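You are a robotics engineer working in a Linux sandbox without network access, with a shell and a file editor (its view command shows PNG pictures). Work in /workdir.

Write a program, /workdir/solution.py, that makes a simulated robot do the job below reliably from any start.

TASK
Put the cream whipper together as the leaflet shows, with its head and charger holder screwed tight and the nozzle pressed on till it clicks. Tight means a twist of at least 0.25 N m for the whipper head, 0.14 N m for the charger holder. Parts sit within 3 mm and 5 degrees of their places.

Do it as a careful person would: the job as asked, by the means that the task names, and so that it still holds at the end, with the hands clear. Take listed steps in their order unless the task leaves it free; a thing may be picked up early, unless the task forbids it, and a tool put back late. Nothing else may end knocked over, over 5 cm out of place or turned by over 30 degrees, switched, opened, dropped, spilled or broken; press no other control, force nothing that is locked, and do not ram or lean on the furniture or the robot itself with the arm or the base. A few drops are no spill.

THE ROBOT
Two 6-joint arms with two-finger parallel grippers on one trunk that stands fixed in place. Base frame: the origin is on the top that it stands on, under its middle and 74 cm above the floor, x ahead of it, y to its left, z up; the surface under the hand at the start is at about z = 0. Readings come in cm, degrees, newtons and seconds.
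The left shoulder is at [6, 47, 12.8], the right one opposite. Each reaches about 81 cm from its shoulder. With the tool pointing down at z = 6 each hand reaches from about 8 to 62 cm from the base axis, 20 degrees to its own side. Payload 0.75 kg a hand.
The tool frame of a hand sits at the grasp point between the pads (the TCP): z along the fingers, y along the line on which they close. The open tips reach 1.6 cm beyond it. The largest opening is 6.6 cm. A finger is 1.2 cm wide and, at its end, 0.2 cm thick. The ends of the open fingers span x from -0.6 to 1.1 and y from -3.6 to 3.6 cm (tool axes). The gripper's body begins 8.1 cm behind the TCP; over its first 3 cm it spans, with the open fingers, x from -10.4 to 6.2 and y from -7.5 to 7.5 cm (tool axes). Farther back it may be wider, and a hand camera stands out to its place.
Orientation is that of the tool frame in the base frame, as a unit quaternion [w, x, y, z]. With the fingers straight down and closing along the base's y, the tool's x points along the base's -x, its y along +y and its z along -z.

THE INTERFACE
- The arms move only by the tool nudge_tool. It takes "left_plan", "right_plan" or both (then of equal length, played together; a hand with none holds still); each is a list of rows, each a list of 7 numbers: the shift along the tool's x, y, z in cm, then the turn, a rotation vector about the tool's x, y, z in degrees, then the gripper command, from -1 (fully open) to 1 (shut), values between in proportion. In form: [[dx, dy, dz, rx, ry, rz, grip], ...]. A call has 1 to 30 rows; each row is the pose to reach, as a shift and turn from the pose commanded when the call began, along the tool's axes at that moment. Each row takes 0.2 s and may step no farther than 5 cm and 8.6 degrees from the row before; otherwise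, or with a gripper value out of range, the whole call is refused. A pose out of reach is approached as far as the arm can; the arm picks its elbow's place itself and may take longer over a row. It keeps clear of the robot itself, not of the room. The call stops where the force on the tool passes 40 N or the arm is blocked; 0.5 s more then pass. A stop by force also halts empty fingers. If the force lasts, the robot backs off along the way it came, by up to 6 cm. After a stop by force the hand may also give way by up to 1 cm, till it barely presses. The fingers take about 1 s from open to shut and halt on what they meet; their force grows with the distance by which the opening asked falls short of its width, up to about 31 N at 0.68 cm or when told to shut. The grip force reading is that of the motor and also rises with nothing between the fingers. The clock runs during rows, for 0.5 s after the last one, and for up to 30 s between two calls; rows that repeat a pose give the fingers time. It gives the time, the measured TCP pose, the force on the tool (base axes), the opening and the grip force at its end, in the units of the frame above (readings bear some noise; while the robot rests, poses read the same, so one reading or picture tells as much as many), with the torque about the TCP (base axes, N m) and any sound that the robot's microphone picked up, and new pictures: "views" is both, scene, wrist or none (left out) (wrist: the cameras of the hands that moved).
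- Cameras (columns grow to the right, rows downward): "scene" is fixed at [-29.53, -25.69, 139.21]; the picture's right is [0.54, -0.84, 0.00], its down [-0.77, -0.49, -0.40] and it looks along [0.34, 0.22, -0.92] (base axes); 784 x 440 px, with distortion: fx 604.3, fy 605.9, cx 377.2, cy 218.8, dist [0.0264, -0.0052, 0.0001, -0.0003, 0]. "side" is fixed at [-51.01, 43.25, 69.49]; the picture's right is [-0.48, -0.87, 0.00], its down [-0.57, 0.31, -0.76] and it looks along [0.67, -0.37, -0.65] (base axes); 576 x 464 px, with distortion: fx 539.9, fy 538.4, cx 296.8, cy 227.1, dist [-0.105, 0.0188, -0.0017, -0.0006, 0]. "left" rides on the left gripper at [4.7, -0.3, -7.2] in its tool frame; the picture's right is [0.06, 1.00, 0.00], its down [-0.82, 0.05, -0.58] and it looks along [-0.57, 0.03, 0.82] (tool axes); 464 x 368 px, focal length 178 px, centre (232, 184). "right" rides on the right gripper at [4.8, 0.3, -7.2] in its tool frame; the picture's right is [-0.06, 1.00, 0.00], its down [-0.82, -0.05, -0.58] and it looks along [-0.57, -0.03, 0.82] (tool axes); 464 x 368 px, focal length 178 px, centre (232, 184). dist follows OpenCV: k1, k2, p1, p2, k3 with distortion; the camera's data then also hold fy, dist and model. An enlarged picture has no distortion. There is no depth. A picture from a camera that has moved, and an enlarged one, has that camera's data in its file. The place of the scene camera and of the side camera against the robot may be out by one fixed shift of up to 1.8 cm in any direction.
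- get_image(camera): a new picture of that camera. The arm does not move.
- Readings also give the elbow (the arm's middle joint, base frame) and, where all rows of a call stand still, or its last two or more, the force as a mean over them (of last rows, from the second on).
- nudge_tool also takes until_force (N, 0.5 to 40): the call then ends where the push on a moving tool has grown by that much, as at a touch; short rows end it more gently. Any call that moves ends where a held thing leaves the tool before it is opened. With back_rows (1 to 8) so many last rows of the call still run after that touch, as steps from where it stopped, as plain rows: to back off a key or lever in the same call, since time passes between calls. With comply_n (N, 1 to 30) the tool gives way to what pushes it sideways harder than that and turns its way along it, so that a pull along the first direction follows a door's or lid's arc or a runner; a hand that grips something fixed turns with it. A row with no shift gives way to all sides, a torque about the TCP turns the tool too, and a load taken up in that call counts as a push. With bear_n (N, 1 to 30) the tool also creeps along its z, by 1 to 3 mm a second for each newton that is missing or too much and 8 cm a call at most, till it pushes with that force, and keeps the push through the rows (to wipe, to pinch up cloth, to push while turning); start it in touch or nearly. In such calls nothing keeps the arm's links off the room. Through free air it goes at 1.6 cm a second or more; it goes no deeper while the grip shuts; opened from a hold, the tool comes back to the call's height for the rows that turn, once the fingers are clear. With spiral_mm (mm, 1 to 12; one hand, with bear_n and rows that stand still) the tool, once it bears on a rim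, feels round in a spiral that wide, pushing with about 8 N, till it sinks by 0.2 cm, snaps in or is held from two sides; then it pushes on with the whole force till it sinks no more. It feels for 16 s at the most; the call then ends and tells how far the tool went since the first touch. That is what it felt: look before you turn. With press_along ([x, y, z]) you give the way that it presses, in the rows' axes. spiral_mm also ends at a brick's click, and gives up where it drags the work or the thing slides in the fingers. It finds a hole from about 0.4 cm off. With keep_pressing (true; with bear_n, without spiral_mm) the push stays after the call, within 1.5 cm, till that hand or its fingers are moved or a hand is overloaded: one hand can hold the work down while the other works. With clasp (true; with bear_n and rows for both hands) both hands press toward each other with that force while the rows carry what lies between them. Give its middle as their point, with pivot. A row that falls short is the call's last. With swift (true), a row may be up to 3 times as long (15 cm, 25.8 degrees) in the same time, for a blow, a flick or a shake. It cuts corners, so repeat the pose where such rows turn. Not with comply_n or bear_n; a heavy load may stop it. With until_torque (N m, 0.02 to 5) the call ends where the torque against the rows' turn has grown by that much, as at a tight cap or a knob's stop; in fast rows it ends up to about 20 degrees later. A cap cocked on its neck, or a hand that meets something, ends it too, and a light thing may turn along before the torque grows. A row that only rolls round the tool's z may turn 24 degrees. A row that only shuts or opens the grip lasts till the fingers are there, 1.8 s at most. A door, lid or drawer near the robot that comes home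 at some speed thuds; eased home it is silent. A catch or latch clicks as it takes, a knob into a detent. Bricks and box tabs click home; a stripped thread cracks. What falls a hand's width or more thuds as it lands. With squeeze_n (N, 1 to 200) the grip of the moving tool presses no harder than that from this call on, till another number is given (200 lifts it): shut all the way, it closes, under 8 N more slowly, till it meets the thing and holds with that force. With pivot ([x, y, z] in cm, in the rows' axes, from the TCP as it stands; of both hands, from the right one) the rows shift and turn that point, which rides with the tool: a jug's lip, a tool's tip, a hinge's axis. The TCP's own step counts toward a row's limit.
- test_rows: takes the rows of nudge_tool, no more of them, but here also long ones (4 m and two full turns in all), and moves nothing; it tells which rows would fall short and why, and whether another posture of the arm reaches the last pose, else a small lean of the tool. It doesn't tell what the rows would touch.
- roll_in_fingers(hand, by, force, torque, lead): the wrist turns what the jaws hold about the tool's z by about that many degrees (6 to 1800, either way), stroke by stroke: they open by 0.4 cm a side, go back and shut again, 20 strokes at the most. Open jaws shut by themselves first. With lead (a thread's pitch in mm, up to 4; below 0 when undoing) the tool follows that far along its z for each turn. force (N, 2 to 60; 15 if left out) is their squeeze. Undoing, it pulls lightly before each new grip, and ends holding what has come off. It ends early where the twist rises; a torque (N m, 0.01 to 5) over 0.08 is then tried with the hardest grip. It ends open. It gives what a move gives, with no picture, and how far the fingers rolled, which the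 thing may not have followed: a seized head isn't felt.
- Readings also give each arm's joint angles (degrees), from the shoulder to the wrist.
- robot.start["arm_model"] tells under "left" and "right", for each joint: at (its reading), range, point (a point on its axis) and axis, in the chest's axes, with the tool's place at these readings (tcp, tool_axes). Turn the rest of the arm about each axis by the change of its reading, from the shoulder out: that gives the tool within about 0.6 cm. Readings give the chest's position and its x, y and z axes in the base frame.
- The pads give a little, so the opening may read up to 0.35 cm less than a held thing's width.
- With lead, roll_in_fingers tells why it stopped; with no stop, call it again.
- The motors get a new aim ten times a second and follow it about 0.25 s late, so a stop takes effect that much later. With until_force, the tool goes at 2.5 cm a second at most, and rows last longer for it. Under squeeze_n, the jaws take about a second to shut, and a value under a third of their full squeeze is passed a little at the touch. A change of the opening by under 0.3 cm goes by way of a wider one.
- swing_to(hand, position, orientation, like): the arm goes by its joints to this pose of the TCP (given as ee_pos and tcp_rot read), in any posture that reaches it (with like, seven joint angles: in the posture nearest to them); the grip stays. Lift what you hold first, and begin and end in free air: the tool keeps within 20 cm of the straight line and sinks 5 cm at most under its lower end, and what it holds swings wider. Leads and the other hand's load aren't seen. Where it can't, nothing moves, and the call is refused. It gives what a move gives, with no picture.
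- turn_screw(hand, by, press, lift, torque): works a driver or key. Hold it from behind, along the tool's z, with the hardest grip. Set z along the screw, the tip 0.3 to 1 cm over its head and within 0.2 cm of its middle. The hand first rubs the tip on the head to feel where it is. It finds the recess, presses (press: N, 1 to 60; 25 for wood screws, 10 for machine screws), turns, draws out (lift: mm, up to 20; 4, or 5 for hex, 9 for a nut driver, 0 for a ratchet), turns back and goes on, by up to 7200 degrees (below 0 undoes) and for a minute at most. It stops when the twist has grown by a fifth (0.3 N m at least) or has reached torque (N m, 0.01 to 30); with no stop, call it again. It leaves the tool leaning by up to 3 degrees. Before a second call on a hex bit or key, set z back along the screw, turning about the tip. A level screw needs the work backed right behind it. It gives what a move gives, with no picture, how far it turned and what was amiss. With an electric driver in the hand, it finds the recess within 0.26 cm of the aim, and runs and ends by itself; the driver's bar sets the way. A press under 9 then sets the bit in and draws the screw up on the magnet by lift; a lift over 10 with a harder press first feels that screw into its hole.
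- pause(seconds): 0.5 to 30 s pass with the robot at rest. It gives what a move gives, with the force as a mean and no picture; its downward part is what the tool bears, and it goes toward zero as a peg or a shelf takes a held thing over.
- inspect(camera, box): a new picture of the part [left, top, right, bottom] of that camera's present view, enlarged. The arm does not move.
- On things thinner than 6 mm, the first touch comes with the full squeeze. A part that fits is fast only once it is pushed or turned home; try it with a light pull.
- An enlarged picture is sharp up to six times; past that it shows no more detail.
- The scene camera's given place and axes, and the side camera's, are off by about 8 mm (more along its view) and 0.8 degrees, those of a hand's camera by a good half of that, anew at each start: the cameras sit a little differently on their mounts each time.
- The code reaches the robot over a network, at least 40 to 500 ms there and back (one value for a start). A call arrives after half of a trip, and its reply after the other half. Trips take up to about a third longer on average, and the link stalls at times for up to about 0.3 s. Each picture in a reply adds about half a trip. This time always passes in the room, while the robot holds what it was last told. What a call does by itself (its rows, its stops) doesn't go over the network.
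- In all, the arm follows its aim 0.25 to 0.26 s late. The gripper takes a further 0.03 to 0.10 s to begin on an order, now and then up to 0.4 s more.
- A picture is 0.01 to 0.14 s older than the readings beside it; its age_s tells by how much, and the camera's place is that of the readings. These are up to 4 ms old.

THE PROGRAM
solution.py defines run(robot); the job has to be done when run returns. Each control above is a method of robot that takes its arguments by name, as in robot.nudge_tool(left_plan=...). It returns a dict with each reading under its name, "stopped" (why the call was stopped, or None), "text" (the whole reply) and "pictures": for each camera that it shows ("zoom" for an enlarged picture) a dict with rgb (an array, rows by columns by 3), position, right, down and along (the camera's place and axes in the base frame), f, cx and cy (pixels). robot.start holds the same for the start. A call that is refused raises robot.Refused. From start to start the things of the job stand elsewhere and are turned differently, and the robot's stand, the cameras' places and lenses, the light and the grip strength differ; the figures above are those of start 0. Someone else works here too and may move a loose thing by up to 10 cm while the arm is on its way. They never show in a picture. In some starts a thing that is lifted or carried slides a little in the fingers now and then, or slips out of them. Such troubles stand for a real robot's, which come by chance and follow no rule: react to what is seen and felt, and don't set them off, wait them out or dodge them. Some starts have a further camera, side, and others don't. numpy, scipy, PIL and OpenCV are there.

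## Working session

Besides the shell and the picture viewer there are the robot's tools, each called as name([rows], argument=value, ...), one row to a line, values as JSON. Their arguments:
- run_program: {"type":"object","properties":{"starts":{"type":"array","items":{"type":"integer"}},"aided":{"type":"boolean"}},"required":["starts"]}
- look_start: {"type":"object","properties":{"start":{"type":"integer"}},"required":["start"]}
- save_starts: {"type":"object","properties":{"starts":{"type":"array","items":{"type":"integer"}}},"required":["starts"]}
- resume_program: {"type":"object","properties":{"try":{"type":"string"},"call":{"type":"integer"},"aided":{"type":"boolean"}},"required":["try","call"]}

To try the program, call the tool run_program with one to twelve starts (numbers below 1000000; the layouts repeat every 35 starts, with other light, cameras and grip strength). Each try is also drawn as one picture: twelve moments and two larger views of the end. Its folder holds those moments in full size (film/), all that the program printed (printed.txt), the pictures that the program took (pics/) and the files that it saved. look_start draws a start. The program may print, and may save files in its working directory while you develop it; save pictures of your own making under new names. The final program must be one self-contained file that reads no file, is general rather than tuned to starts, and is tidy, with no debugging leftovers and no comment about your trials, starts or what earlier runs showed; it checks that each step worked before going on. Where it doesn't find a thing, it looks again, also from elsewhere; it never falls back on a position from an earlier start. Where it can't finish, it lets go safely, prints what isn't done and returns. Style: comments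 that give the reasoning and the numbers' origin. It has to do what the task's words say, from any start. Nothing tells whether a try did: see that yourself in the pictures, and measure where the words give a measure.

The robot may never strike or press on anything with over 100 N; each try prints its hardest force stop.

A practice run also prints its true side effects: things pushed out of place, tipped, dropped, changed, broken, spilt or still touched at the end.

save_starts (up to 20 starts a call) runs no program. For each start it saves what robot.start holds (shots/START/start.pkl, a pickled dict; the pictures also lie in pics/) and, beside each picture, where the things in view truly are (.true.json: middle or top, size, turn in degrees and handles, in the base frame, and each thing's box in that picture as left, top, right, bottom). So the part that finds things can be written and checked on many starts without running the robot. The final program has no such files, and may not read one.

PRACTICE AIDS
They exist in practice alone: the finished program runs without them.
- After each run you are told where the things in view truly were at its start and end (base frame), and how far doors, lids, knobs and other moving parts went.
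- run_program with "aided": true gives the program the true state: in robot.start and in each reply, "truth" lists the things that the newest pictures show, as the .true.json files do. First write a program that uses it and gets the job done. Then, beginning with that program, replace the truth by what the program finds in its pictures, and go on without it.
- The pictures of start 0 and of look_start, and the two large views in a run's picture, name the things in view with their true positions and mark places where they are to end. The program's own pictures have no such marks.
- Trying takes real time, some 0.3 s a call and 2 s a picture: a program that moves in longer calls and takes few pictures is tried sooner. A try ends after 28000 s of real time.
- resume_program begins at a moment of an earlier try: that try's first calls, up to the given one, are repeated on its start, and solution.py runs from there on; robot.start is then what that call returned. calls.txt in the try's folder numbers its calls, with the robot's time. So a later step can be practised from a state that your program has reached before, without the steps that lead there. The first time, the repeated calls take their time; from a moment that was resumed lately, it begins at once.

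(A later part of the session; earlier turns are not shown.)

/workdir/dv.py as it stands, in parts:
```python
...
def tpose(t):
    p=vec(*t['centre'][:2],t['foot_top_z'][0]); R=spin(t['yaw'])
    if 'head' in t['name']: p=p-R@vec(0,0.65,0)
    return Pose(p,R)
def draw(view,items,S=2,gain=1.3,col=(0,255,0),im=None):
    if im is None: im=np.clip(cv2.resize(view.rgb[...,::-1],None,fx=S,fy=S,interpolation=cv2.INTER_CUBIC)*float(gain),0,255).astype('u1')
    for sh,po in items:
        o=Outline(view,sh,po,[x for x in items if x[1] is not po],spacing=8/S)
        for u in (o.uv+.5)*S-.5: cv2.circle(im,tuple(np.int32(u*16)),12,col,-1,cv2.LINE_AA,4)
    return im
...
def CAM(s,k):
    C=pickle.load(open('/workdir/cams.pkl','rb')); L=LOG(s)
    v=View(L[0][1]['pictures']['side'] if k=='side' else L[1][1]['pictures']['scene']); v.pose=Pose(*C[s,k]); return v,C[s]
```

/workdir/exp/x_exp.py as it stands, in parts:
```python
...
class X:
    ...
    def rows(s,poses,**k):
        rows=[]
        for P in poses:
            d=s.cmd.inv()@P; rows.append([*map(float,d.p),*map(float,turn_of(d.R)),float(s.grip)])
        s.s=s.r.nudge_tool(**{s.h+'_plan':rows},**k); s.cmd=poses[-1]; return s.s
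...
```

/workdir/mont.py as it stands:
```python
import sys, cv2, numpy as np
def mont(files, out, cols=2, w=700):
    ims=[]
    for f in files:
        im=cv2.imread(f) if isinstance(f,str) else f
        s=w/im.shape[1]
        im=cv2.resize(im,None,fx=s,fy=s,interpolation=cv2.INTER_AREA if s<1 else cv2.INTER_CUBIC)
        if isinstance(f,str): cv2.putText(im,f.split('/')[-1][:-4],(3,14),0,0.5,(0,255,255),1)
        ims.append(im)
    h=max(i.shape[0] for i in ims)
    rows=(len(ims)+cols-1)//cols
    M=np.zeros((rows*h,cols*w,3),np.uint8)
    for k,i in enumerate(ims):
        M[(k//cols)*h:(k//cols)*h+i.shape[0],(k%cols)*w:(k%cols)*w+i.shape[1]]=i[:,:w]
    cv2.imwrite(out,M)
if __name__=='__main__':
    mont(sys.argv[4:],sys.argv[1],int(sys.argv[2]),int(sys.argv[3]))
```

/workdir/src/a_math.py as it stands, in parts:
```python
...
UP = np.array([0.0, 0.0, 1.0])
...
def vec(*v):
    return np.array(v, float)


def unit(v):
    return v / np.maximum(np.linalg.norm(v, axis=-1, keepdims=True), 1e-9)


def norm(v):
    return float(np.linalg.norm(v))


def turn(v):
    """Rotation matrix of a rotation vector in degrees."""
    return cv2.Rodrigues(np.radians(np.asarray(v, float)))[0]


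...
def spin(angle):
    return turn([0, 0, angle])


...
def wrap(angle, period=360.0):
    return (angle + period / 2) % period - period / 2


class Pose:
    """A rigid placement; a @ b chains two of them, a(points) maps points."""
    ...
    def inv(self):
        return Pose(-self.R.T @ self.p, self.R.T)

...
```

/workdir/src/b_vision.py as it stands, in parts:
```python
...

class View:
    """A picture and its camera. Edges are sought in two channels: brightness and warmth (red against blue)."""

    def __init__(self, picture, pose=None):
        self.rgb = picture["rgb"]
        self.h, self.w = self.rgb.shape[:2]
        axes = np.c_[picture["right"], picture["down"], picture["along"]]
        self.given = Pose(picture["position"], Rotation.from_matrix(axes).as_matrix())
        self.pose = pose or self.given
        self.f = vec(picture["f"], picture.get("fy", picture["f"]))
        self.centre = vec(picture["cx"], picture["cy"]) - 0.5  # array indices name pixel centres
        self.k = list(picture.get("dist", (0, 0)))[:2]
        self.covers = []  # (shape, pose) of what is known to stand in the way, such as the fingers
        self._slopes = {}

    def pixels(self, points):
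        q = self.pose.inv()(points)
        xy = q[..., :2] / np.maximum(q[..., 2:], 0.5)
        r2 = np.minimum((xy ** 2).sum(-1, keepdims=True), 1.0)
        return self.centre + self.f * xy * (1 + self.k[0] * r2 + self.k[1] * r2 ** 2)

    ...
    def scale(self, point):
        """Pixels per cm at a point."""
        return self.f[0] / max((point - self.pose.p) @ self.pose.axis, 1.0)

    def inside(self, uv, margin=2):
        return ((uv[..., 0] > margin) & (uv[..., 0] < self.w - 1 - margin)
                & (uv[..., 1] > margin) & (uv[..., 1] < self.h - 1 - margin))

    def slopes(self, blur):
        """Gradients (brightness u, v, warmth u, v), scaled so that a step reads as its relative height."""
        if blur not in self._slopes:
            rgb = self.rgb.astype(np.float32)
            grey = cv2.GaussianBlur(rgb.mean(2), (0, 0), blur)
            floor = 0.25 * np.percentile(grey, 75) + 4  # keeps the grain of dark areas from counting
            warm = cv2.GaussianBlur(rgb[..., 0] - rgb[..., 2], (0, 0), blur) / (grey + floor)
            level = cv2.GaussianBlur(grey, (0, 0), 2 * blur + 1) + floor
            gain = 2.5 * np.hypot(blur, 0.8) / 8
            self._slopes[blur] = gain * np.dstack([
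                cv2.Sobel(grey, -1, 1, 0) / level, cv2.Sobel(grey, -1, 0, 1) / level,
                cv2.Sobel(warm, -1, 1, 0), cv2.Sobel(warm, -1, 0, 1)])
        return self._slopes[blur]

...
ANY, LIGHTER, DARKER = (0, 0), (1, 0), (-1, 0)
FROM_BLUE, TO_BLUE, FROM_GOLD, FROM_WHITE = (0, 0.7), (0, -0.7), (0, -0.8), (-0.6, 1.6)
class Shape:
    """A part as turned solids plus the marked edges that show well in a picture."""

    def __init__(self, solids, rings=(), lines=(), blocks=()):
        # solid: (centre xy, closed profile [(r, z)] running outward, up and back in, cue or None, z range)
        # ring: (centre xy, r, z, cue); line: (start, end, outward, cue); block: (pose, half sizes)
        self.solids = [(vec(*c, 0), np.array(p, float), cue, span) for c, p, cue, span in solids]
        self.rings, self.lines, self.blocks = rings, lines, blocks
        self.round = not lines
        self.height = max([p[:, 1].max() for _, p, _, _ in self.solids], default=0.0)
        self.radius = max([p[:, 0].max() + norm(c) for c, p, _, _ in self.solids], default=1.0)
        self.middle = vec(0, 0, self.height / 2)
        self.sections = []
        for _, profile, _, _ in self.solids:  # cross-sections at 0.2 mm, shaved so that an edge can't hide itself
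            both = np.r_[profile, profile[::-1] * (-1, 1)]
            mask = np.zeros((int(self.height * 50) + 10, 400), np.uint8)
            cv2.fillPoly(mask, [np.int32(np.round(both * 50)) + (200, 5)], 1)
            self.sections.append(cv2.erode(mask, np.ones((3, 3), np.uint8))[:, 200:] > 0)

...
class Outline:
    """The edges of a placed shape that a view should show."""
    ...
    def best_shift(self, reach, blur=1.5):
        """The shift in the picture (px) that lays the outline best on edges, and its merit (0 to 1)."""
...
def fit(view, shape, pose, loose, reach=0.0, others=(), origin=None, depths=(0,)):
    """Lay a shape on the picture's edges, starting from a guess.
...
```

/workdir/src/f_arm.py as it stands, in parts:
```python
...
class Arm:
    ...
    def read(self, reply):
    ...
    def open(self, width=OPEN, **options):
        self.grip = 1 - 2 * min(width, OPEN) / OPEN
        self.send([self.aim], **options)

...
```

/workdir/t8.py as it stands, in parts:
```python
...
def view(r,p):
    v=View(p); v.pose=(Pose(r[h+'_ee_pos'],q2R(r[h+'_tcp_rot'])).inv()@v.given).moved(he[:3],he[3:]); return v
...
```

View /workdir/v/m.png

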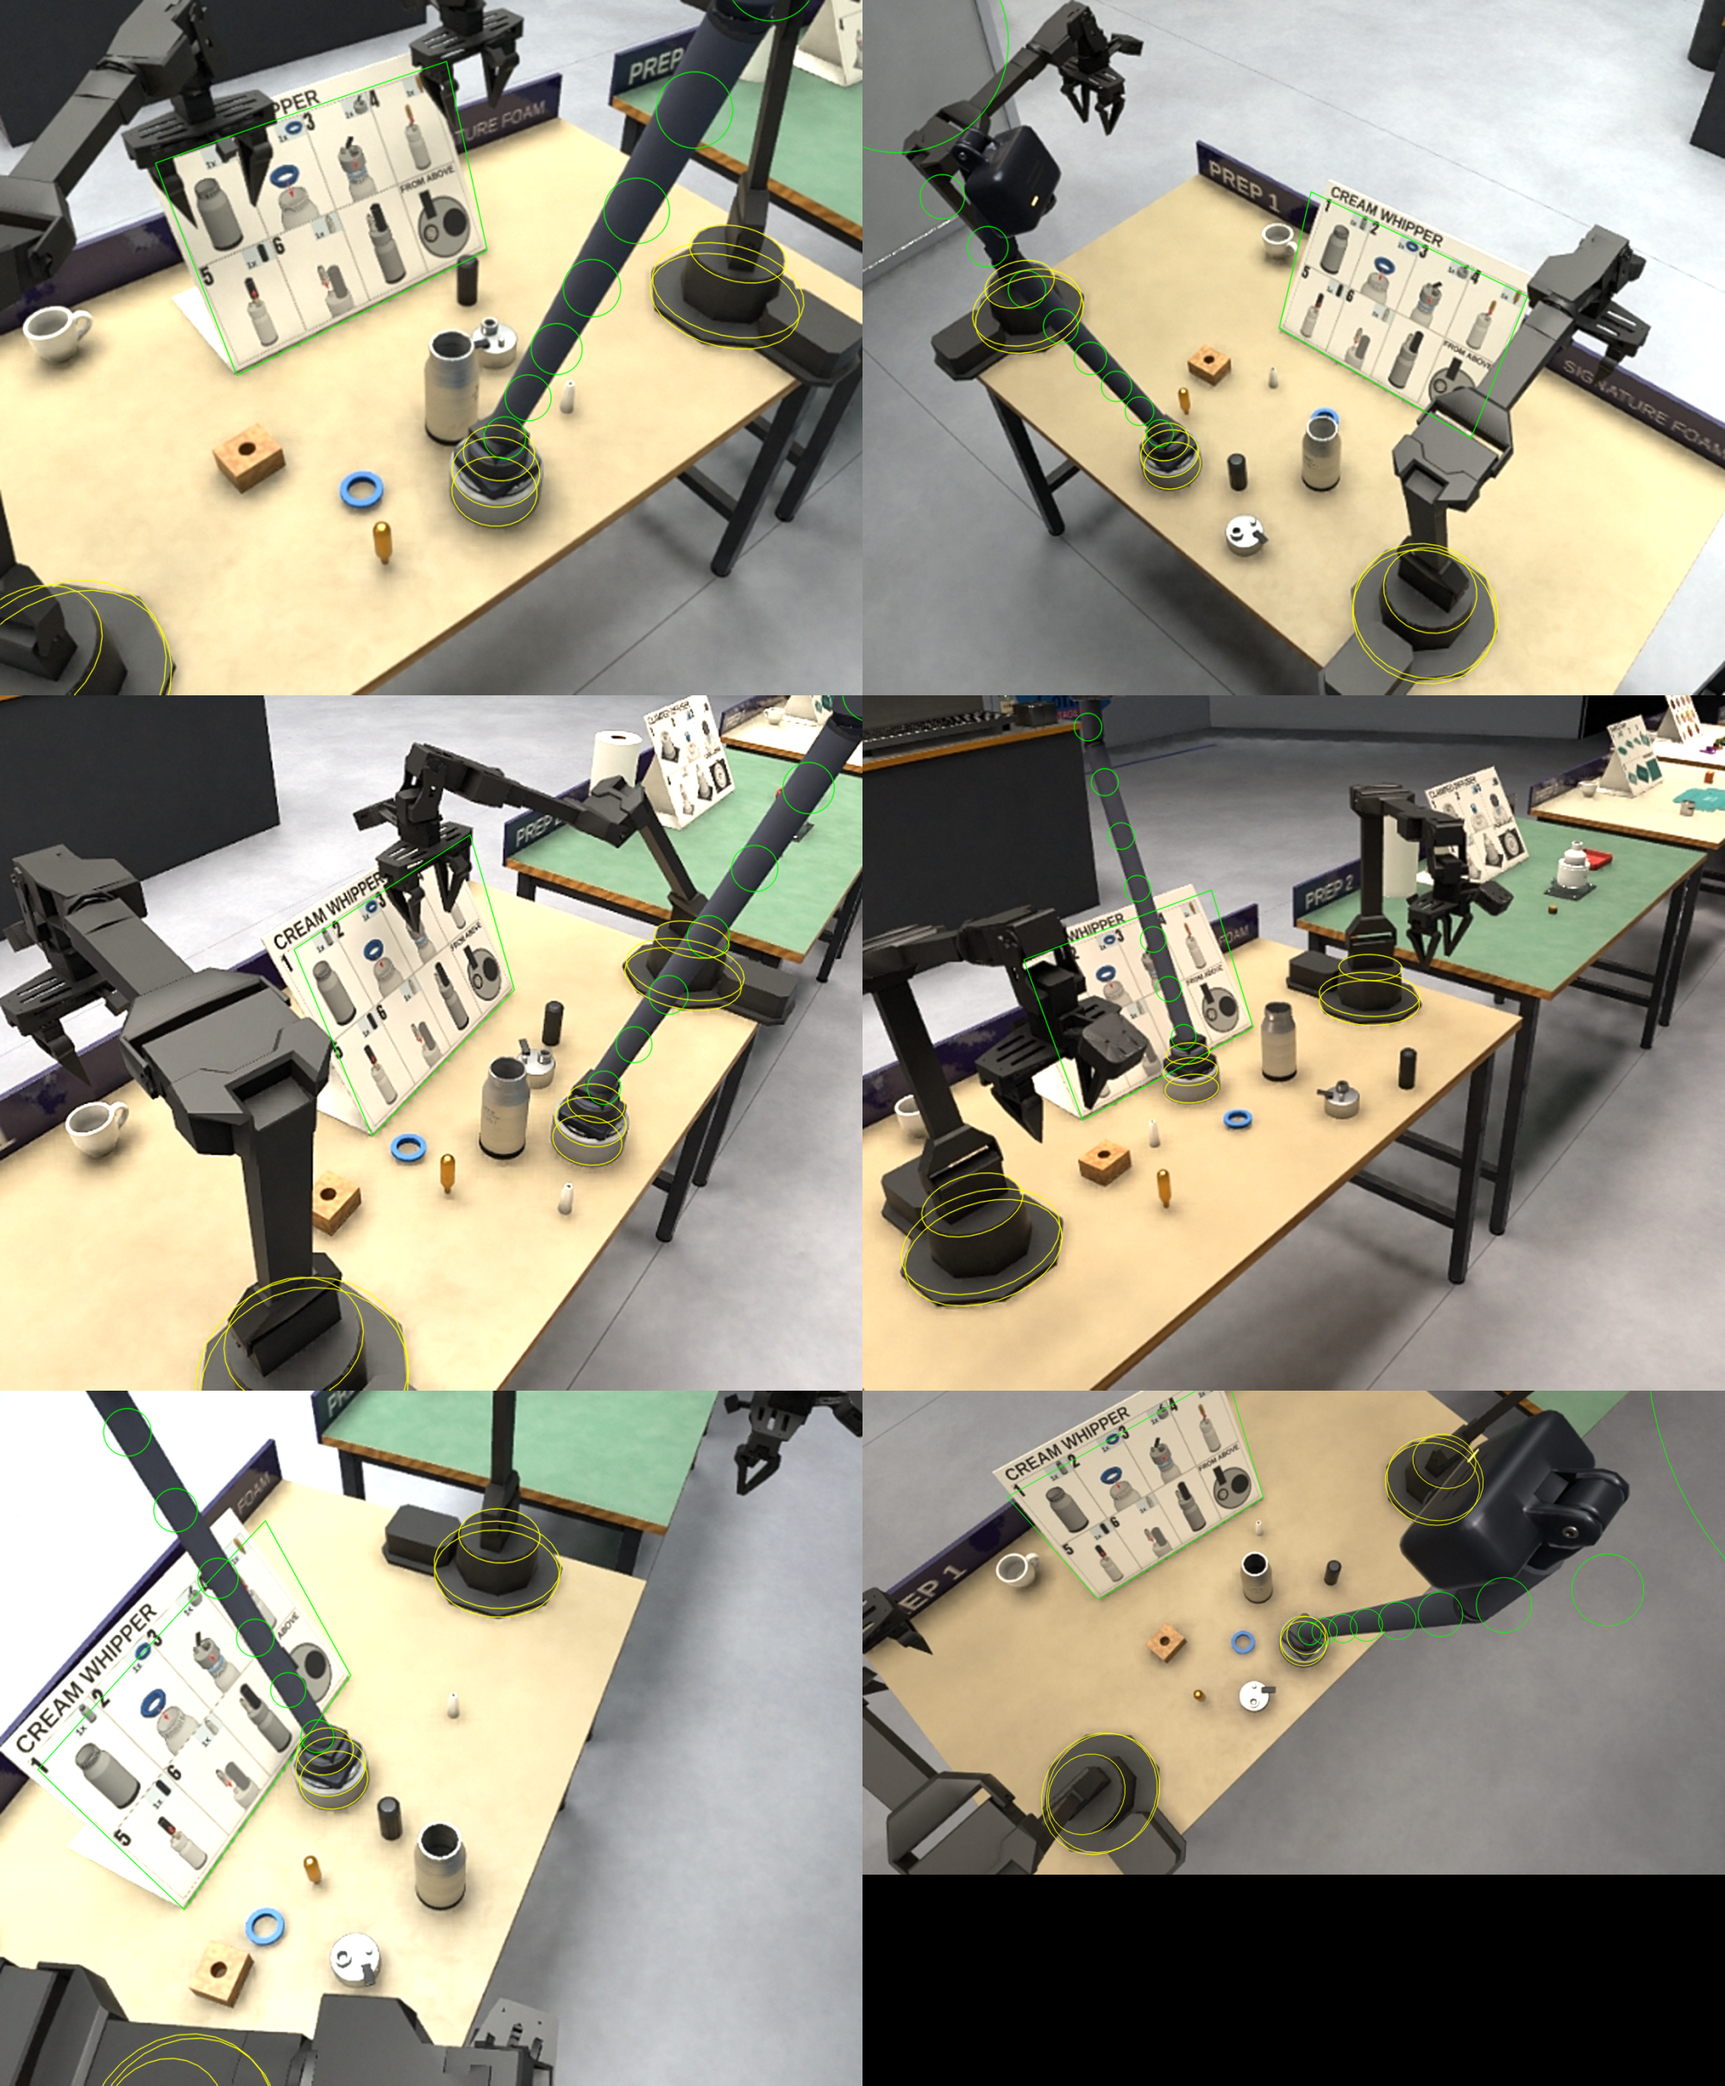

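```bash
cd /workdir && python3 - <<'E'
import re
s=open('src/b_vision.py').read()
s=s.replace('''        self.covers = []  # (shape, pose) of what is known to stand in the way, such as the fingers
        self._slopes = {}
''','''        self.covers = []  # (shape, pose) of what is known to stand in the way, such as the fingers
        self._slopes, self._tints = {}, None
''')
s=s.replace('''    def slopes(self, blur):
''','''    def sample(self, image, points):
        """The values of a picture-sized map where points (n, m, 3) show; NaN outside the picture."""
        uv = self.pixels(points).astype(np.float32)
        uv[(points - self.pose.p) @ self.pose.axis < 1] = -9
        return np.concatenate([cv2.remap(image, part[..., 0], part[..., 1], cv2.INTER_LINEAR, borderValue=np.nan)
                               for part in np.array_split(uv, len(uv) // 30000 + 1)])  # OpenCV's limit on rows

    def tint(self, name):
        """How much each pixel has a colour (0 to 1). Colours count from the table's, which cancels light and cast."""
        if self._tints is None:
            rgb = np.log(cv2.GaussianBlur(self.rgb.astype(np.float32), (0, 0), 0.7) + 4)
            warm, light = rgb[..., 0] - rgb[..., 2], rgb.mean(2)
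            w, l = (self.sample(image, TABLE[None])[0] for image in (warm, light))
            seen = np.isfinite(w)
            w, l = (w[seen], l[seen]) if seen.sum() > 100 else (warm[::4, ::4].ravel(), light[::4, ::4].ravel())
            table = (l > np.percentile(l, 85) - 0.5) & (w > np.percentile(w, 80) - 0.1)  # light and warm, unlike the floor
            warm, light = warm - np.median(w[table]), light - np.median(l[table])

            def ramp(x, zero, one):
                return np.clip((x - zero) / (one - zero), 0, 1)

            # Measured against the table (log of red over blue, log of brightness): gasket -1.1, -0.2; charger
            # 1.1, -0.9; block 0.5, -0.2; holder -0.25, -1.2; head -0.3, 0.45; nozzle -0.14, 0; bottle's mouth -0.2, -2.
            dark, blue = ramp(light, -0.35, -0.8), ramp(warm, -0.5, -0.8)
            self._tints = dict(blue=blue, gold=ramp(warm, 0.3, 0.8), dark=dark * ramp(warm, 0.4, 0.2),
                               wood=ramp(warm, 0.1, 0.3), pale=ramp(warm, 0.02, -0.16) * (1 - dark) * (1 - blue),
                               table=ramp(np.abs(warm), 0.13, 0.07) * (1 - dark))
        return self._tints[name]

    def slopes(self, blur):
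''')
s=s.replace('''class View:
''','''def grid(xs, ys):
    return np.stack(np.meshgrid(xs, ys, [0.0], indexing="ij"), -1).reshape(-1, 3)


TABLE = grid(np.arange(-4, 25), np.arange(-35, 36))  # between the arms' bases there is mostly bare table


class View:
''')
s=s.replace('''    def __init__(self, solids, rings=(), lines=(), blocks=()):''','''    def __init__(self, solids, rings=(), lines=(), blocks=(), colour=None):''')
s=s.replace('''        self.rings, self.lines, self.blocks = rings, lines, blocks
''','''        # colour: (tint, points that have it, points that have not), in a frame whose x points toward the camera
        self.rings, self.lines, self.blocks, self.colour = rings, lines, blocks, colour
''')
s+='''

def colour_match(view, shape, spots, yaw=None):
    """For each spot, how much more of the shape's colour lies where it would stand than around it (up to 1)."""
    x = unit((view.pose.p - spots) * (1, 1, 0)) if yaw is None else np.broadcast_to(spin(yaw)[:, 0], spots.shape)
    frames = np.stack([x, np.cross(UP, x), 0 * x + UP], 1)
    tint, *probes = shape.colour
    inner, outer = (view.sample(view.tint(tint), spots[:, None] + points @ frames) for points in probes)
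    seen = [np.maximum(np.isfinite(v).sum(1), 0.6 * v.shape[1]) for v in (inner, outer)]
    return np.nansum(inner, 1) / seen[0] + np.nansum(1 - outer, 1) / seen[1] - 1


def peaks(points, scores, apart, least, count):
    """Indices of the best scores whose points lie apart."""
    scores, found = scores.copy(), []
    while len(scores) and len(found) < count and scores.max() > least:
        found.append(int(scores.argmax()))
        scores[np.linalg.norm(points - points[found[-1]], axis=1) < apart] = -1
    return found


class Hull:
    """A convex solid. Distances are taken to its faces' planes, which errs on the safe side at edges."""

    def __init__(self, corners):
        self.faces = np.unique(ConvexHull(corners).equations.round(6), axis=0)

    def distance(self, points):
        return (points @ self.faces[:, :3].T + self.faces[:, 3]).max(-1)

    def hides(self, points, eye):
        """Clips each line of sight against the faces; it is hidden if a piece is left."""
        far, near = points @ self.faces[:, :3].T + self.faces[:, 3] + 0.05, self.faces[:, :3] @ eye + self.faces[:, 3] + 0.05
        t = near / np.where(np.abs(near - far) < 1e-9, 1e-9, near - far)
        enter, leave = np.where(near > far, t, 0).max(1), np.where(near > far, 1, t).min(1)
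        return np.maximum(enter, 0) < np.minimum(leave, 1)


class Balls:
    """A solid made of balls, given as rows (x, y, z, radius)."""

    def __init__(self, rows):
        self.centres, self.radii = rows[:, :3], rows[:, 3]

    def distance(self, points):
        return (np.linalg.norm(points[..., None, :] - self.centres, axis=-1) - self.radii).min(-1)

    def hides(self, points, eye):
        c, length = self.centres - eye, np.linalg.norm(points - eye, axis=1, keepdims=True)
        along = (points - eye) @ c.T / length
        return ((along > 0) & (along < length) & ((c ** 2).sum(1) - along ** 2 < self.radii ** 2)).any(1)
'''
open('src/b_vision.py','w').write(s)
E
cat > src/c_parts.py <<'E'


# ---------------------------------------------------------------- the things (cm; measured in enlarged pictures)

MID = (0, 0)
ALL = (-1, 99)
HEAD_TOP, INLET_TOP, STEM_TOP = 2.9, 4.4, 4.13
INLET, STEM = (1.37, 0), (-1.76, 0)


def hoops(*sizes, n=8):
    """Points on level circles (radius, height)."""
    a = np.linspace(0, 2 * np.pi, n, endpoint=False)
    return np.concatenate([np.c_[r * np.cos(a), r * np.sin(a), z + 0 * a] for r, z in sizes])


def halo(r, top, foot=0.0):
    """Points round an upright cylinder's outline for a camera toward +x: before its foot, beside it, past its top."""
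    return np.array([p for p in hoops((r, foot)) if p[0] > -0.01] + [p for p in hoops((r, top)) if p[0] < 0.01]
                    + [(0, s * r, foot + f * (top - foot)) for s in (-1, 1) for f in (0.33, 0.67)])


def box(*ranges):
    return np.stack(np.meshgrid(*ranges), -1).reshape(-1, 3).astype(float)


def edges(corners, cue):
    """The sides of a flat polygon, given counterclockwise, as lines."""
    corners = [vec(*c) for c in corners]
    normal = np.cross(corners[1] - corners[0], corners[2] - corners[1])
    return [(a, b, unit(np.cross(b - a, normal)), cue) for a, b in zip(corners, corners[1:] + corners[:1])]


LEVER = Pose((-1.0, 2.85, 3.85), turn([17, 0, 0])), vec(0.58, 1.45, 0.16)
SQUARE = np.array([(-1, -1, 1), (1, -1, 1), (1, 1, 1), (-1, 1, 1)])

BOTTLE = Shape([(MID, [(0, 0), (3.12, 0), (3.12, 0.95), (3.05, 1.0), (3.05, 9.7), (2.93, 10.25), (2.35, 11.6),
                       (2.35, 13.4), (2.14, 13.4), (2.14, 2), (0, 2)], ANY, (5, 11))],
               [(MID, 2.14, 13.4, LIGHTER), (MID, 2.34, 13.4, DARKER), (MID, 3.12, 0.02, LIGHTER), (MID, 3.05, 1.01, DARKER)],
               colour=("dark", hoops((0.7, 13.4), (1.6, 13.4)), halo(3.7, 13.4, 2)))
GASKET = Shape([(MID, [(1.62, 0), (1.85, 0), (2.05, 0.4), (2.05, 0.66), (2.35, 0.66), (2.35, 1.06), (2.3, 1.1),
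                       (1.57, 1.1), (1.62, 0)], FROM_BLUE, (0.6, 1.2))],
               [(MID, 1.62, 0.02, TO_BLUE)],
               colour=("blue", hoops((1.95, 1.1), n=12), np.r_[halo(2.9, 1.1, 0.4), hoops((0.5, 0.5), n=6)]))
HEAD = Shape([(MID, [(0, 0), (2.9, 0), (2.92, HEAD_TOP - 0.16), (2.78, HEAD_TOP), (0, HEAD_TOP)], ANY, ALL),
              (INLET, [(0, 2), (1.04, 2), (1.04, INLET_TOP - 0.1), (0.95, INLET_TOP), (0.7, INLET_TOP),
                       (0.48, INLET_TOP - 0.3), (0.48, 3), (0, 3)], None, ALL),
              (STEM, [(0, 2), (0.43, 2), (0.43, STEM_TOP - 0.15), (0.3, STEM_TOP), (0, STEM_TOP)], None, ALL)],
             [(MID, 2.78, HEAD_TOP, DARKER), (INLET, 0.7, INLET_TOP, LIGHTER), (INLET, 0.95, INLET_TOP, DARKER),
              (INLET, 1.04, 2.98, LIGHTER), (STEM, 0.3, STEM_TOP, DARKER), (STEM, 0.43, 2.98, LIGHTER)],
             edges(LEVER[0](SQUARE * LEVER[1]), LIGHTER), [LEVER],
             colour=("pale", hoops((1.2, HEAD_TOP), (2.4, HEAD_TOP), n=10), halo(3.5, HEAD_TOP)))
CHARGER = Shape([(MID, [(0, 0), (0.4, 0), (0.4, 0.9), (0.87, 1.9), (0.87, 5.6), (0.8, 5.94), (0.62, 6.22), (0.34, 6.41),
                        (0, 6.48)], FROM_GOLD, ALL)],
                colour=("gold", hoops((0.45, 2), (0.45, 3.7), (0.45, 5.4), n=4), halo(1.4, 6, 1.5)))
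HOLDER = Shape([(MID, [(0, 0), (1.44, 0), (1.44, 6.69), (0.95, 7.2), (0, 7.2)], LIGHTER, ALL)],
               [(MID, 0.93, 7.2, DARKER)],
               colour=("dark", hoops((0.9, 0.3), (0.9, 2.5), (0.9, 4.5), (1.0, 6.6), n=4), halo(2.0, 7)))
NOZZLE = Shape([(MID, [(0, 0), (0.87, 0), (0.79, 1.0), (0.74, 3.0), (0.46, 4.28), (0.43, 4.4), (0.27, 4.4), (0.27, 3),
                       (0, 3)], FROM_WHITE, (-1, 4.3))],
               [(MID, 0.27, 4.4, LIGHTER), (MID, 0.43, 4.4, DARKER)],
               colour=("pale", hoops((0.4, 0.5), (0.4, 1.7), (0.4, 3), n=4), halo(1.4, 3.8)))
BLOCK = Shape([(MID, [(0, 0), (2.5, 0), (2.5, 3.2), (0, 3.2)], None, ALL)], [(MID, 1.0, 3.2, LIGHTER)],
              edges(SQUARE * (3, 2.5, 3.2), ANY),
              colour=("wood", hoops((1.6, 3.2), (2.2, 3.2)), halo(4.2, 3.2)))
CUP = Shape([(MID, [(0, 0), (1.9, 0), (2.9, 3), (3.0, 5.6), (2.6, 5.6), (2.4, 3), (0, 1)], ANY, (3, 9))],
            [(MID, 2.6, 5.6, LIGHTER), (MID, 3.0, 5.6, DARKER)],
            colour=("pale", hoops((2.8, 5.6), (1.5, 5.6)), halo(3.7, 5.6)))


def on_board(*rows):
    """Points of the leaflet's slanted board from (across, up) in cm; it faces -y."""
    return np.array([(u, -9.65 + 0.48 * v, 0.88 * v) for u, v in rows])


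LEAFLET = Shape([], lines=edges(on_board((-21, 0), (21, 0), (21, 30), (-21, 30)), FROM_WHITE),
                colour=("table", on_board(*[(u, -1.3) for u in range(-20, 21, 4)], *[(u, v) for u in (-22.5, 22.5) for v in (0, 2, 8, 14)]),
                        on_board(*[(u, 1) for u in range(-20, 21, 4)], *[(u, v) for u in (-20, 20) for v in (3, 8, 13, 18)])))
LEAFLET.middle, LEAFLET.radius, LEAFLET.height = vec(0, -2.5, 13), 22.0, 26.5

SHAPES = dict(leaflet=LEAFLET, gasket=GASKET, block=BLOCK, charger=CHARGER, bottle=BOTTLE, holder=HOLDER, head=HEAD,
              cup=CUP, nozzle=NOZZLE)
# What an arm has to keep clear of, as convex solids.
HULLS = dict(leaflet=Hull(np.r_[box((-21, 21), (-9.7, 9.7), (0,)), box((-21, 21), (4, 6), (26.5,))]),
             gasket=Hull(hoops((2.4, 0), (2.4, 1.1), n=12)), block=Hull(box((-3, 3), (-2.5, 2.5), (0, 3.2))),
             charger=Hull(hoops((1, 0), (1, 6.5))), holder=Hull(hoops((1.5, 0), (1.5, 7.2))),
             bottle=Hull(hoops((3.2, 0), (3.2, 10), (2.4, 13.4), n=12)), cup=Hull(hoops((5.4, 0), (5.4, 5.6))),
             head=Hull(np.r_[hoops((3, 0), (3, 4.4), n=12), LEVER[0](SQUARE * LEVER[1])]),
             nozzle=Hull(hoops((0.9, 0), (0.6, 4.4))))

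# Tool frame, y counted from a finger's inner face; triangulated from hand pictures at four openings.
TIP, TIP_X = 1.6, 0.33  # the tips end 1.6 cm beyond the TCP; their middle lies a little toward the hand camera
FINGER_EDGES = [((0.79, 0.243, 1.39), (1.28, 1.152, -0.82), (1, 0.5, 0.4)),
                ((0.82, -0.01, 1.58), (-0.05, -0.01, 1.585), (0, -1, 1)),
                ((-0.263, 0.0, 1.4), (-2.01, 0.497, -2.955), (-1, -1, 0.3))]
FINGER_HULL = [(0.95, -0.1, 1.75), (-0.3, -0.1, 1.75), (0.95, 0.35, 1.75), (1.75, 0.55, -2.5), (1.85, 2.2, -2.5),
               (2.7, 1.0, -5), (2.7, 3.2, -5), (-2.85, 0.55, -5.4), (2.7, 4.2, -8), (-3.5, 4.2, -8), (-3.5, 0.8, -8)]


def on_finger(points, opening, side):
    return (np.array(points, float) + (0, opening / 2, 0)) * (1, side, 1)


def finger_edges(opening):
    """The fingers as a shape; fitting it tells how the hand camera sits on the hand."""
    shape = Shape([], lines=[(on_finger(a, opening, s), on_finger(b, opening, s), vec(*out) * (1, s, 1), LIGHTER)
                             for a, b, out in FINGER_EDGES for s in (-1, 1)])
    shape.radius, shape.middle = opening / 2 + 1, vec(0, 0, 0.5)
    return shape
E
cat > src/g_find.py <<'E'


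# ---------------------------------------------------------------- finding things in a picture

SPOTS = grid(np.arange(-22, 48, 0.5), np.arange(-50, 50, 0.5))


def standing(view, name, spots, others=(), count=3):
    """Fits of a thing standing on the likeliest of the spots, best first; score joins colour and outline."""
    shape, fits = SHAPES[name], []
    spots = spots[view.inside(view.pixels(spots + shape.middle)) & ((spots - view.pose.p) @ view.pose.axis > 1)]
    if not len(spots):
        return fits
    match = colour_match(view, shape, spots)
    keep = match > 0.2
    for solid, pose in view.covers:
        keep[keep] = ~solid.hides(pose.inv()(spots[keep] + shape.middle), pose.inv()(view.pose.p))
    spots, match = spots[keep], match[keep]
    for i in peaks(spots, match, 2.0, 0.5 * match.max(initial=0), count):
        pose, reach = Pose(spots[i]), 0.6 * view.scale(spots[i] + shape.middle) + 1
        if not shape.round:
            pose = best_yaw(view, shape, pose, reach, others)
        found = fit(view, shape, pose, [0.6, 0.6, 0.15, 0.5, 0.5, 8], reach, others)
        found.match = match[i]
        found.score = found.merit * match[i] * min(1, found.shown / 0.6)
        fits.append(found)
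    return sorted(fits, key=lambda found: -found.score)


def best_yaw(view, shape, pose, reach, others=()):
    def merit(yaw):
        outline = Outline(view, shape, Pose(pose.p, spin(yaw)), others, spacing=2.5)
        return outline.best_shift(reach, max(0.8, reach / 6))[1] if len(outline) > 8 else 0

    return Pose(pose.p, spin(max(range(0, 360, 12), key=merit)))


def find_leaflet(view):
    """It stands beyond the parts, facing the robot, or behind the post, facing the same way as the robot."""
    best, pose = 0, None
    for yaw in (*range(-117, -60, 3), *range(63, 120, 3)):
        spots = grid(np.arange(28, 56) if yaw < 0 else np.arange(-36, -10), np.arange(-28, 29))
        match = colour_match(view, LEAFLET, spots, yaw)
        if match.max() > best:
            best, pose = match.max(), Pose(spots[match.argmax()], spin(yaw))
    if pose is None:
        return None
    found = fit(view, LEAFLET, pose, [1, 1, 0.1, 0.2, 0.2, 3], 1.5 * view.scale(pose.p))
    found.match = best
    found.score = best * found.merit
    return found
E
sed -i "s/^def LOG/SH.update({'charger block':BLOCK,'espresso cup':CUP,'leaflet':LEAFLET})\ndef LOG/" dv.py
cat > t20.py <<'E'
from dv import *
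ims=[]
for s in range(20):
  txt=''
  for k in('scene','side'):
    v,T=CAM(s,k); t0=time.time(); f=find_leaflet(v); t=T.get('leaflet')
    if f is None: txt+=' none'; continue
    txt+=f" | {k} {f.match:.2f} {f.merit:.2f} {f.pose.p[:2]} {f.pose.yaw:.0f}"+(f" err {norm(f.pose.p[:2]-t['centre'][:2]):.1f} {wrap(f.pose.yaw-t['yaw']):.0f}" if t else '')
    if s in(0,4,14,17): ims.append(draw(v,[(LEAFLET,tpose(t))],2))
  print(s,txt,'%.1f'%(time.time()-t0))
mont(ims,'v/m.png',2,1000)
E
python3 t20.py
```

```text
0  | scene 0.99 0.45 [35.38 -7.51] -74 err 0.4 -0 | side 0.82 0.46 [35.36 -7.66] -74 err 0.4 -0 0.3
1  | scene 0.82 0.57 [-16.63   2.95] 88 err 0.2 -0 | side 0.73 0.33 [-17.17   3.62] 88 err 1.0 -0 0.2
2  | scene 0.90 0.54 [-24.61   3.68] 101 | side 0.77 0.36 [-24.89   3.68] 101 0.3
3  | scene 1.00 0.53 [43.97 -5.65] -88 err 0.3 -0 | side 0.92 0.37 [44.2  -5.77] -89 err 0.5 -1 0.2
4  | scene 0.94 0.47 [-19.36  -0.14] 94 err 0.3 -0 | side 0.60 0.45 [-19.52   0.15] 93 err 0.5 -1 0.3
5  | scene 1.00 0.60 [42.94  1.79] -99 err 0.2 -0 | side 0.84 0.42 [43.17  2.03] -99 err 0.4 0 0.3
6  | scene 0.89 0.43 [ 45.86 -12.98] -87 err 0.3 -0 | side 0.66 0.32 [ 45.82 -12.84] -87 err 0.3 0 0.3
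7  | scene 0.95 0.77 [-21.57   7.86] 93 err 0.2 0 | side 0.62 0.56 [-21.95   8.19] 93 err 0.7 -0 0.2
8  | scene 1.00 0.73 [39.22 -4.21] -106 err 0.2 0 | side 0.72 0.26 [-20.04  20.05] 90 err 63.9 -164 0.3
9  | scene 0.92 0.50 [-17.01  -1.49] 92 err 0.1 -0 | side 0.71 0.30 [-17.63  -1.34] 91 err 0.7 -1 0.3
10  | scene 1.00 0.55 [ 39.98 -15.13] -79 err 0.2 -0 | side 0.87 0.41 [ 40.36 -15.4 ] -80 err 0.6 -1 0.2
11  | scene 1.00 0.69 [41.31 -9.02] -95 err 0.1 0 | side 0.92 0.63 [41.53 -9.19] -95 err 0.4 -0 0.3
12  | scene 0.80 0.41 [-22.05  13.28] 81 err 0.3 0 | side 0.58 0.29 [-22.4   14.04] 82 err 1.1 1 0.2
13  | scene 0.75 0.29 [-19.05  -4.97] 83 err 0.3 0 | side 0.76 0.41 [-19.32  -5.28] 83 err 0.6 0 0.2
14  | scene 0.75 0.42 [-17.34  -3.12] 88 err 0.3 1 | side 0.82 0.52 [-17.26  -3.05] 87 err 0.3 0 0.3
15  | scene 0.93 0.51 [46.87 10.13] -91 err 0.3 0 | side 0.71 0.25 [-19.84  13.92] 90 err 66.6 -179 0.3
16  | scene 0.92 0.67 [-21.7    4.32] 94 err 0.3 -0 | side 0.85 0.37 [-22.03   4.32] 94 err 0.6 0 0.2
17  | scene 0.97 0.72 [35.45 -2.43] -84 err 0.2 0 | side 0.86 0.34 [35.71 -2.78] -84 err 0.5 0 0.3
18  | scene 0.92 0.78 [-19.17 -13.09] 86 err 0.2 0 | side 0.77 0.38 [-19.39 -13.28] 87 err 0.5 1 0.3
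19  | scene 0.90 0.46 [-17.39   0.36] 92 err 0.3 0 | side 0.77 0.35 [-17.39   0.37] 92 err 0.3 0 0.3
```

```bash
cd /workdir && cat > t21.py <<'E'
from dv import *
import sys
KEY={'gasket':'whipper gasket','block':'charger block','charger':'gas charger','bottle':'whipper bottle','holder':'charger holder','head':'whipper head','cup':'espresso cup','nozzle':'whipper nozzle'}
POLE=Hull(np.r_[hoops((2.2,0))+(-1,0,10),hoops((2.2,0))+(-15.5,0,54)]); BASE=Hull(hoops((4.8,0),(4.8,4),(3.8,10),n=12))
res=[]
for s in range(20):
  for k in sys.argv[1:]:
    v,T=CAM(s,k); t0=time.time(); lf=find_leaflet(CAM(s,'scene')[0])
    v.covers=[(HULLS['leaflet'],lf.pose),(POLE,Pose()),(BASE,Pose())]
    txt=''
    for n,key in KEY.items():
        F=standing(v,n,SPOTS); t=T.get(key)
        if t is None: txt+=f" {n}?{F[0].score if F else 0:.2f}"; continue
        p=tpose(t); good=[f for f in F if norm(f.pose.p-p.p)<1.6]; bad=[f for f in F if norm(f.pose.p-p.p)>=1.6]
        txt+=f" {n} "+(f"{good[0].match:.2f}*{good[0].merit:.2f}" if good else '---------')+(f"/{bad[0].score:.2f}" if bad else '     ')+('!' if bad and (not good or bad[0].score>good[0].score) else ' ')
        if n=='head' and good: txt+='%4d'%wrap(good[0].pose.yaw-p.yaw)
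    print('%2d'%s,txt,'%.1f'%(time.time()-t0))
E
python3 t21.py scene; python3 t21.py side
```

```text
 0  gasket ---------       block 0.97*0.65/0.21  charger 0.80*0.52/0.05  bottle 0.82*0.39/0.14  holder 0.91*0.79/0.17  head 0.75*0.57/0.15    0 cup 0.56*0.48/0.23  nozzle 0.67*0.27/0.15  2.7
 1  gasket 1.00*0.86       block 0.77*0.64/0.08  charger 0.70*0.68/0.07  bottle 0.90*0.39/0.16  holder 0.89*0.84/0.29  head 0.74*0.60/0.06    0 cup?0.22 nozzle ---------/0.18! 2.6
 2  gasket 0.99*0.85       block 0.75*0.67       charger 0.74*0.71/0.09  bottle 0.99*0.43/0.10  holder 0.81*0.89/0.23  head 0.72*0.58/0.08    0 cup?0.21 nozzle ---------/0.14! 2.4
 3  gasket 0.97*0.91       block 0.99*0.75/0.36  charger 0.86*0.56/0.05  bottle 0.94*0.52/0.11  holder 0.92*0.90/0.13  head 0.76*0.68/0.12    1 cup ---------/0.19! nozzle 0.64*0.36/0.23  2.7
 4  gasket 1.00*0.91       block 0.86*0.72/0.16  charger 0.72*0.61/0.04  bottle 1.00*0.41/0.09  holder 0.98*0.82/0.17  head 0.85*0.63/0.06    0 cup?0.18 nozzle 0.68*0.27/0.20! 2.6
 5  gasket 0.99*0.85       block 0.86*0.67/0.09  charger 0.67*0.58/0.07  bottle 0.86*0.38/0.15  holder 0.97*0.79/0.12  head 0.75*0.54/0.07    0 cup ---------/0.19! nozzle 0.66*0.27/0.14  2.7
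 6  gasket 0.86*0.74       block 0.77*0.62       charger 0.61*0.60/0.06  bottle 0.92*0.38/0.14  holder 0.80*0.84/0.22  head 0.77*0.49/0.06    0 cup ---------/0.20! nozzle ---------/0.25! 2.5
 7  gasket 0.96*0.90       block 0.91*0.70       charger 0.71*0.53/0.04  bottle 0.97*0.40/0.14  holder 0.84*0.89/0.18  head 0.70*0.60/0.07    0 cup?0.18 nozzle ---------/0.23! 2.5
 8  gasket 0.99*0.90       block 1.00*0.71       charger 0.73*0.63/0.06  bottle 0.80*0.28/0.13  holder 0.99*0.78/0.20  head 0.89*0.62/0.06   -1 cup ---------/0.20! nozzle 0.67*0.29/0.16  2.4
 9  gasket 1.00*0.93       block 0.72*0.77/0.09  charger 0.77*0.60       bottle 1.00*0.53/0.07  holder 0.99*0.85/0.21  head 0.92*0.58/0.06    0 cup?0.16 nozzle 0.75*0.47/0.20  2.7
10  gasket 0.95*0.87       block ---------/0.05! charger 0.69*0.56       bottle 0.85*0.41/0.18  holder 0.93*0.83/0.23  head 0.76*0.60/0.07    0 cup 0.58*0.55/0.25  nozzle 0.63*0.27/0.23! 2.5
11  gasket 0.92*0.83       block 0.98*0.71       charger 0.54*0.59/0.06  bottle 0.82*0.40/0.14  holder 0.97*0.76/0.20  head 0.64*0.51/0.13    0 cup ---------/0.21! nozzle ---------/0.13! 2.7
12  gasket 1.00*0.92       block 0.99*0.70/0.31  charger 0.81*0.47/0.07  bottle 0.95*0.40/0.11  holder 0.92*0.85/0.15  head 0.76*0.60/0.04    1 cup?0.21 nozzle 0.70*0.26/0.24! 2.7
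13  gasket 0.87*0.77       block 0.67*0.65/0.13  charger 0.62*0.57       bottle 0.99*0.37/0.05  holder 0.68*0.88/0.25  head 0.88*0.55/0.08    0 cup?0.21 nozzle 0.67*0.29/0.30! 2.5
14  gasket 1.00*0.89       block 1.00*0.70/0.33  charger 0.84*0.54/0.05  bottle 0.89*0.43/0.12  holder 0.84*0.88/0.16  head 0.88*0.60/0.06    0 cup?0.17 nozzle ---------/0.17! 2.6
15  gasket 0.99*0.89       block 0.99*0.76       charger 0.65*0.70/0.07  bottle 0.94*0.40/0.11  holder 0.80*0.89/0.15  head 0.82*0.61/0.09    1 cup ---------/0.18! nozzle 0.54*0.14/0.26! 2.7
16  gasket 1.00*0.89       block 0.85*0.67/0.06  charger 0.70*0.54/0.06  bottle 0.90*0.42/0.12  holder 0.85*0.89/0.17  head 0.84*0.63/0.07    0 cup?0.16 nozzle 0.70*0.36/0.16  2.9
17  gasket 1.00*0.91       block 0.96*0.75       charger 0.68*0.65/0.06  bottle 0.98*0.46/0.05  holder 0.91*0.88/0.20  head 0.74*0.59/0.13    0 cup ---------/0.14! nozzle ---------/0.14! 2.9
18  gasket 0.94*0.92       block 0.84*0.71/0.14  charger 0.77*0.59/0.07  bottle 0.84*0.47/0.08  holder 0.85*0.94/0.15  head 0.85*0.65/0.07    1 cup?0.16 nozzle 0.67*0.21/0.17! 2.7
19  gasket 0.96*0.85       block 0.91*0.68/0.26  charger 0.81*0.58/0.05  bottle 0.83*0.39/0.12  holder 0.92*0.81/0.26  head 0.77*0.61/0.07    0 cup?0.27 nozzle ---------/0.17! 2.5
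 0  gasket 1.00*0.85       block 1.00*0.77/0.32  charger 0.97*0.72       bottle 0.86*0.53/0.07  holder 0.73*0.73/0.24  head 0.65*0.54/0.09    0 cup 0.56*0.64/0.08  nozzle 0.83*0.26/0.11  2.9
 1  gasket 0.90*0.71       block 1.00*0.78/0.31  charger 0.93*0.70       bottle 0.89*0.54/0.11  holder 0.92*0.73       head 0.64*0.51/0.09    1 cup?0.15 nozzle ---------/0.09! 2.7
 2  gasket 0.98*0.78       block 1.00*0.66/0.22  charger ---------/0.04! bottle 0.85*0.08/0.07! holder ---------/0.14! head ---------/0.11! cup?0.12 nozzle ---------/0.15! 2.6
 3  gasket 1.00*0.84       block 0.95*0.68/0.16  charger 0.91*0.50       bottle ---------/0.08! holder 0.98*0.69/0.32  head 0.73*0.43/0.08    3 cup ---------/0.11! nozzle 0.68*0.16/0.08  2.7
 4  gasket 1.00*0.91       block 0.24*0.22/0.04  charger ---------       bottle 0.88*0.45/0.09  holder 0.94*0.76/0.25  head 0.63*0.47/0.12   -1 cup?0.19 nozzle 0.69*0.18/0.09  2.5
 5  gasket 1.00*0.87       block 0.98*0.73/0.35  charger 0.90*0.57       bottle 0.85*0.53/0.09  holder 0.98*0.82/0.10  head ---------/0.07! cup ---------/0.04! nozzle 0.81*0.29/0.25! 2.1
 6  gasket 0.49*0.42       block 1.00*0.74/0.32  charger 0.89*0.60       bottle ---------/0.08! holder 0.94*0.76/0.36  head 0.70*0.60/0.14   -1 cup ---------/0.15! nozzle ---------/0.20! 2.0
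 7  gasket 0.91*0.71       block 0.98*0.78/0.35  charger 0.92*0.69       bottle 0.82*0.55/0.07  holder 0.99*0.72       head 0.63*0.51/0.09   -4 cup?0.12 nozzle 0.60*0.14/0.11! 2.3
 8  gasket 0.93*0.86       block 0.99*0.67/0.25  charger 0.94*0.69       bottle ---------/0.10! holder 0.97*0.74       head 0.74*0.53/0.12    0 cup ---------/0.15! nozzle 0.70*0.19/0.19! 2.1
 9  gasket 0.98*0.76       block 1.00*0.71/0.36  charger 0.90*0.64       bottle ---------/0.06! holder 1.00*0.72/0.23  head 0.57*0.42/0.08   -3 cup?0.18 nozzle 0.63*0.25/0.10  2.2
10  gasket 0.86*0.76       block 0.99*0.72/0.27  charger 0.82*0.57       bottle ---------/0.05! holder ---------/0.18! head 0.66*0.43/0.05    0 cup ---------/0.20! nozzle ---------/0.12! 1.6
11  gasket 0.95*0.83       block 0.98*0.74/0.35  charger 0.94*0.71       bottle ---------/0.07! holder 0.97*0.76       head 0.68*0.52/0.12    8 cup ---------/0.18! nozzle 0.67*0.23/0.14  1.8
12  gasket 0.90*0.67       block ---------/0.11! charger 0.93*0.61       bottle ---------/0.08! holder 1.00*0.62       head 0.68*0.44/0.09   -1 cup?0.14 nozzle 0.78*0.23/0.12  2.0
13  gasket 1.00*0.88       block 1.00*0.79/0.32  charger 0.93*0.71       bottle 0.85*0.49/0.09  holder 0.83*0.70/0.39  head 0.74*0.66/0.12    0 cup?0.15 nozzle ---------/0.20! 1.6
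14  gasket 1.00*0.90       block 0.43*0.71/0.07  charger 0.77*0.47/0.03  bottle ---------/0.09! holder 0.97*0.83/0.11  head 0.59*0.58/0.09    0 cup?0.14 nozzle 0.61*0.12/0.13! 1.7
15  gasket 1.00*0.89       block ---------/0.12! charger 0.96*0.72       bottle 0.85*0.55/0.09  holder 0.71*0.66/0.26  head 0.76*0.54/0.06    2 cup ---------/0.15! nozzle ---------/0.19! 1.7
16  gasket 1.00*0.85       block 0.99*0.76/0.28  charger 0.92*0.70       bottle ---------/0.10! holder 0.98*0.78/0.22  head ---------/0.10! cup?0.14 nozzle ---------/0.21! 1.7
17  gasket 0.98*0.85       block 0.70*0.61/0.26  charger 0.94*0.76       bottle 0.85*0.51/0.08  holder 0.96*0.74/0.24  head 0.71*0.40/0.06    0 cup ---------/0.17! nozzle 0.71*0.18/0.10  1.8
18  gasket 0.94*0.83       block 0.98*0.64/0.37  charger 0.88*0.57       bottle ---------/0.09! holder 0.99*0.67/0.18  head 0.79*0.60/0.07    0 cup?0.22 nozzle 0.55*0.14/0.30! 1.6
19  gasket 1.00*0.82       block 0.99*0.71/0.31  charger 0.95*0.60       bottle ---------/0.12! holder 0.97*0.73/0.17  head 0.72*0.56/0.06    2 cup?0.16 nozzle 0.70*0.38/0.20  1.6
```

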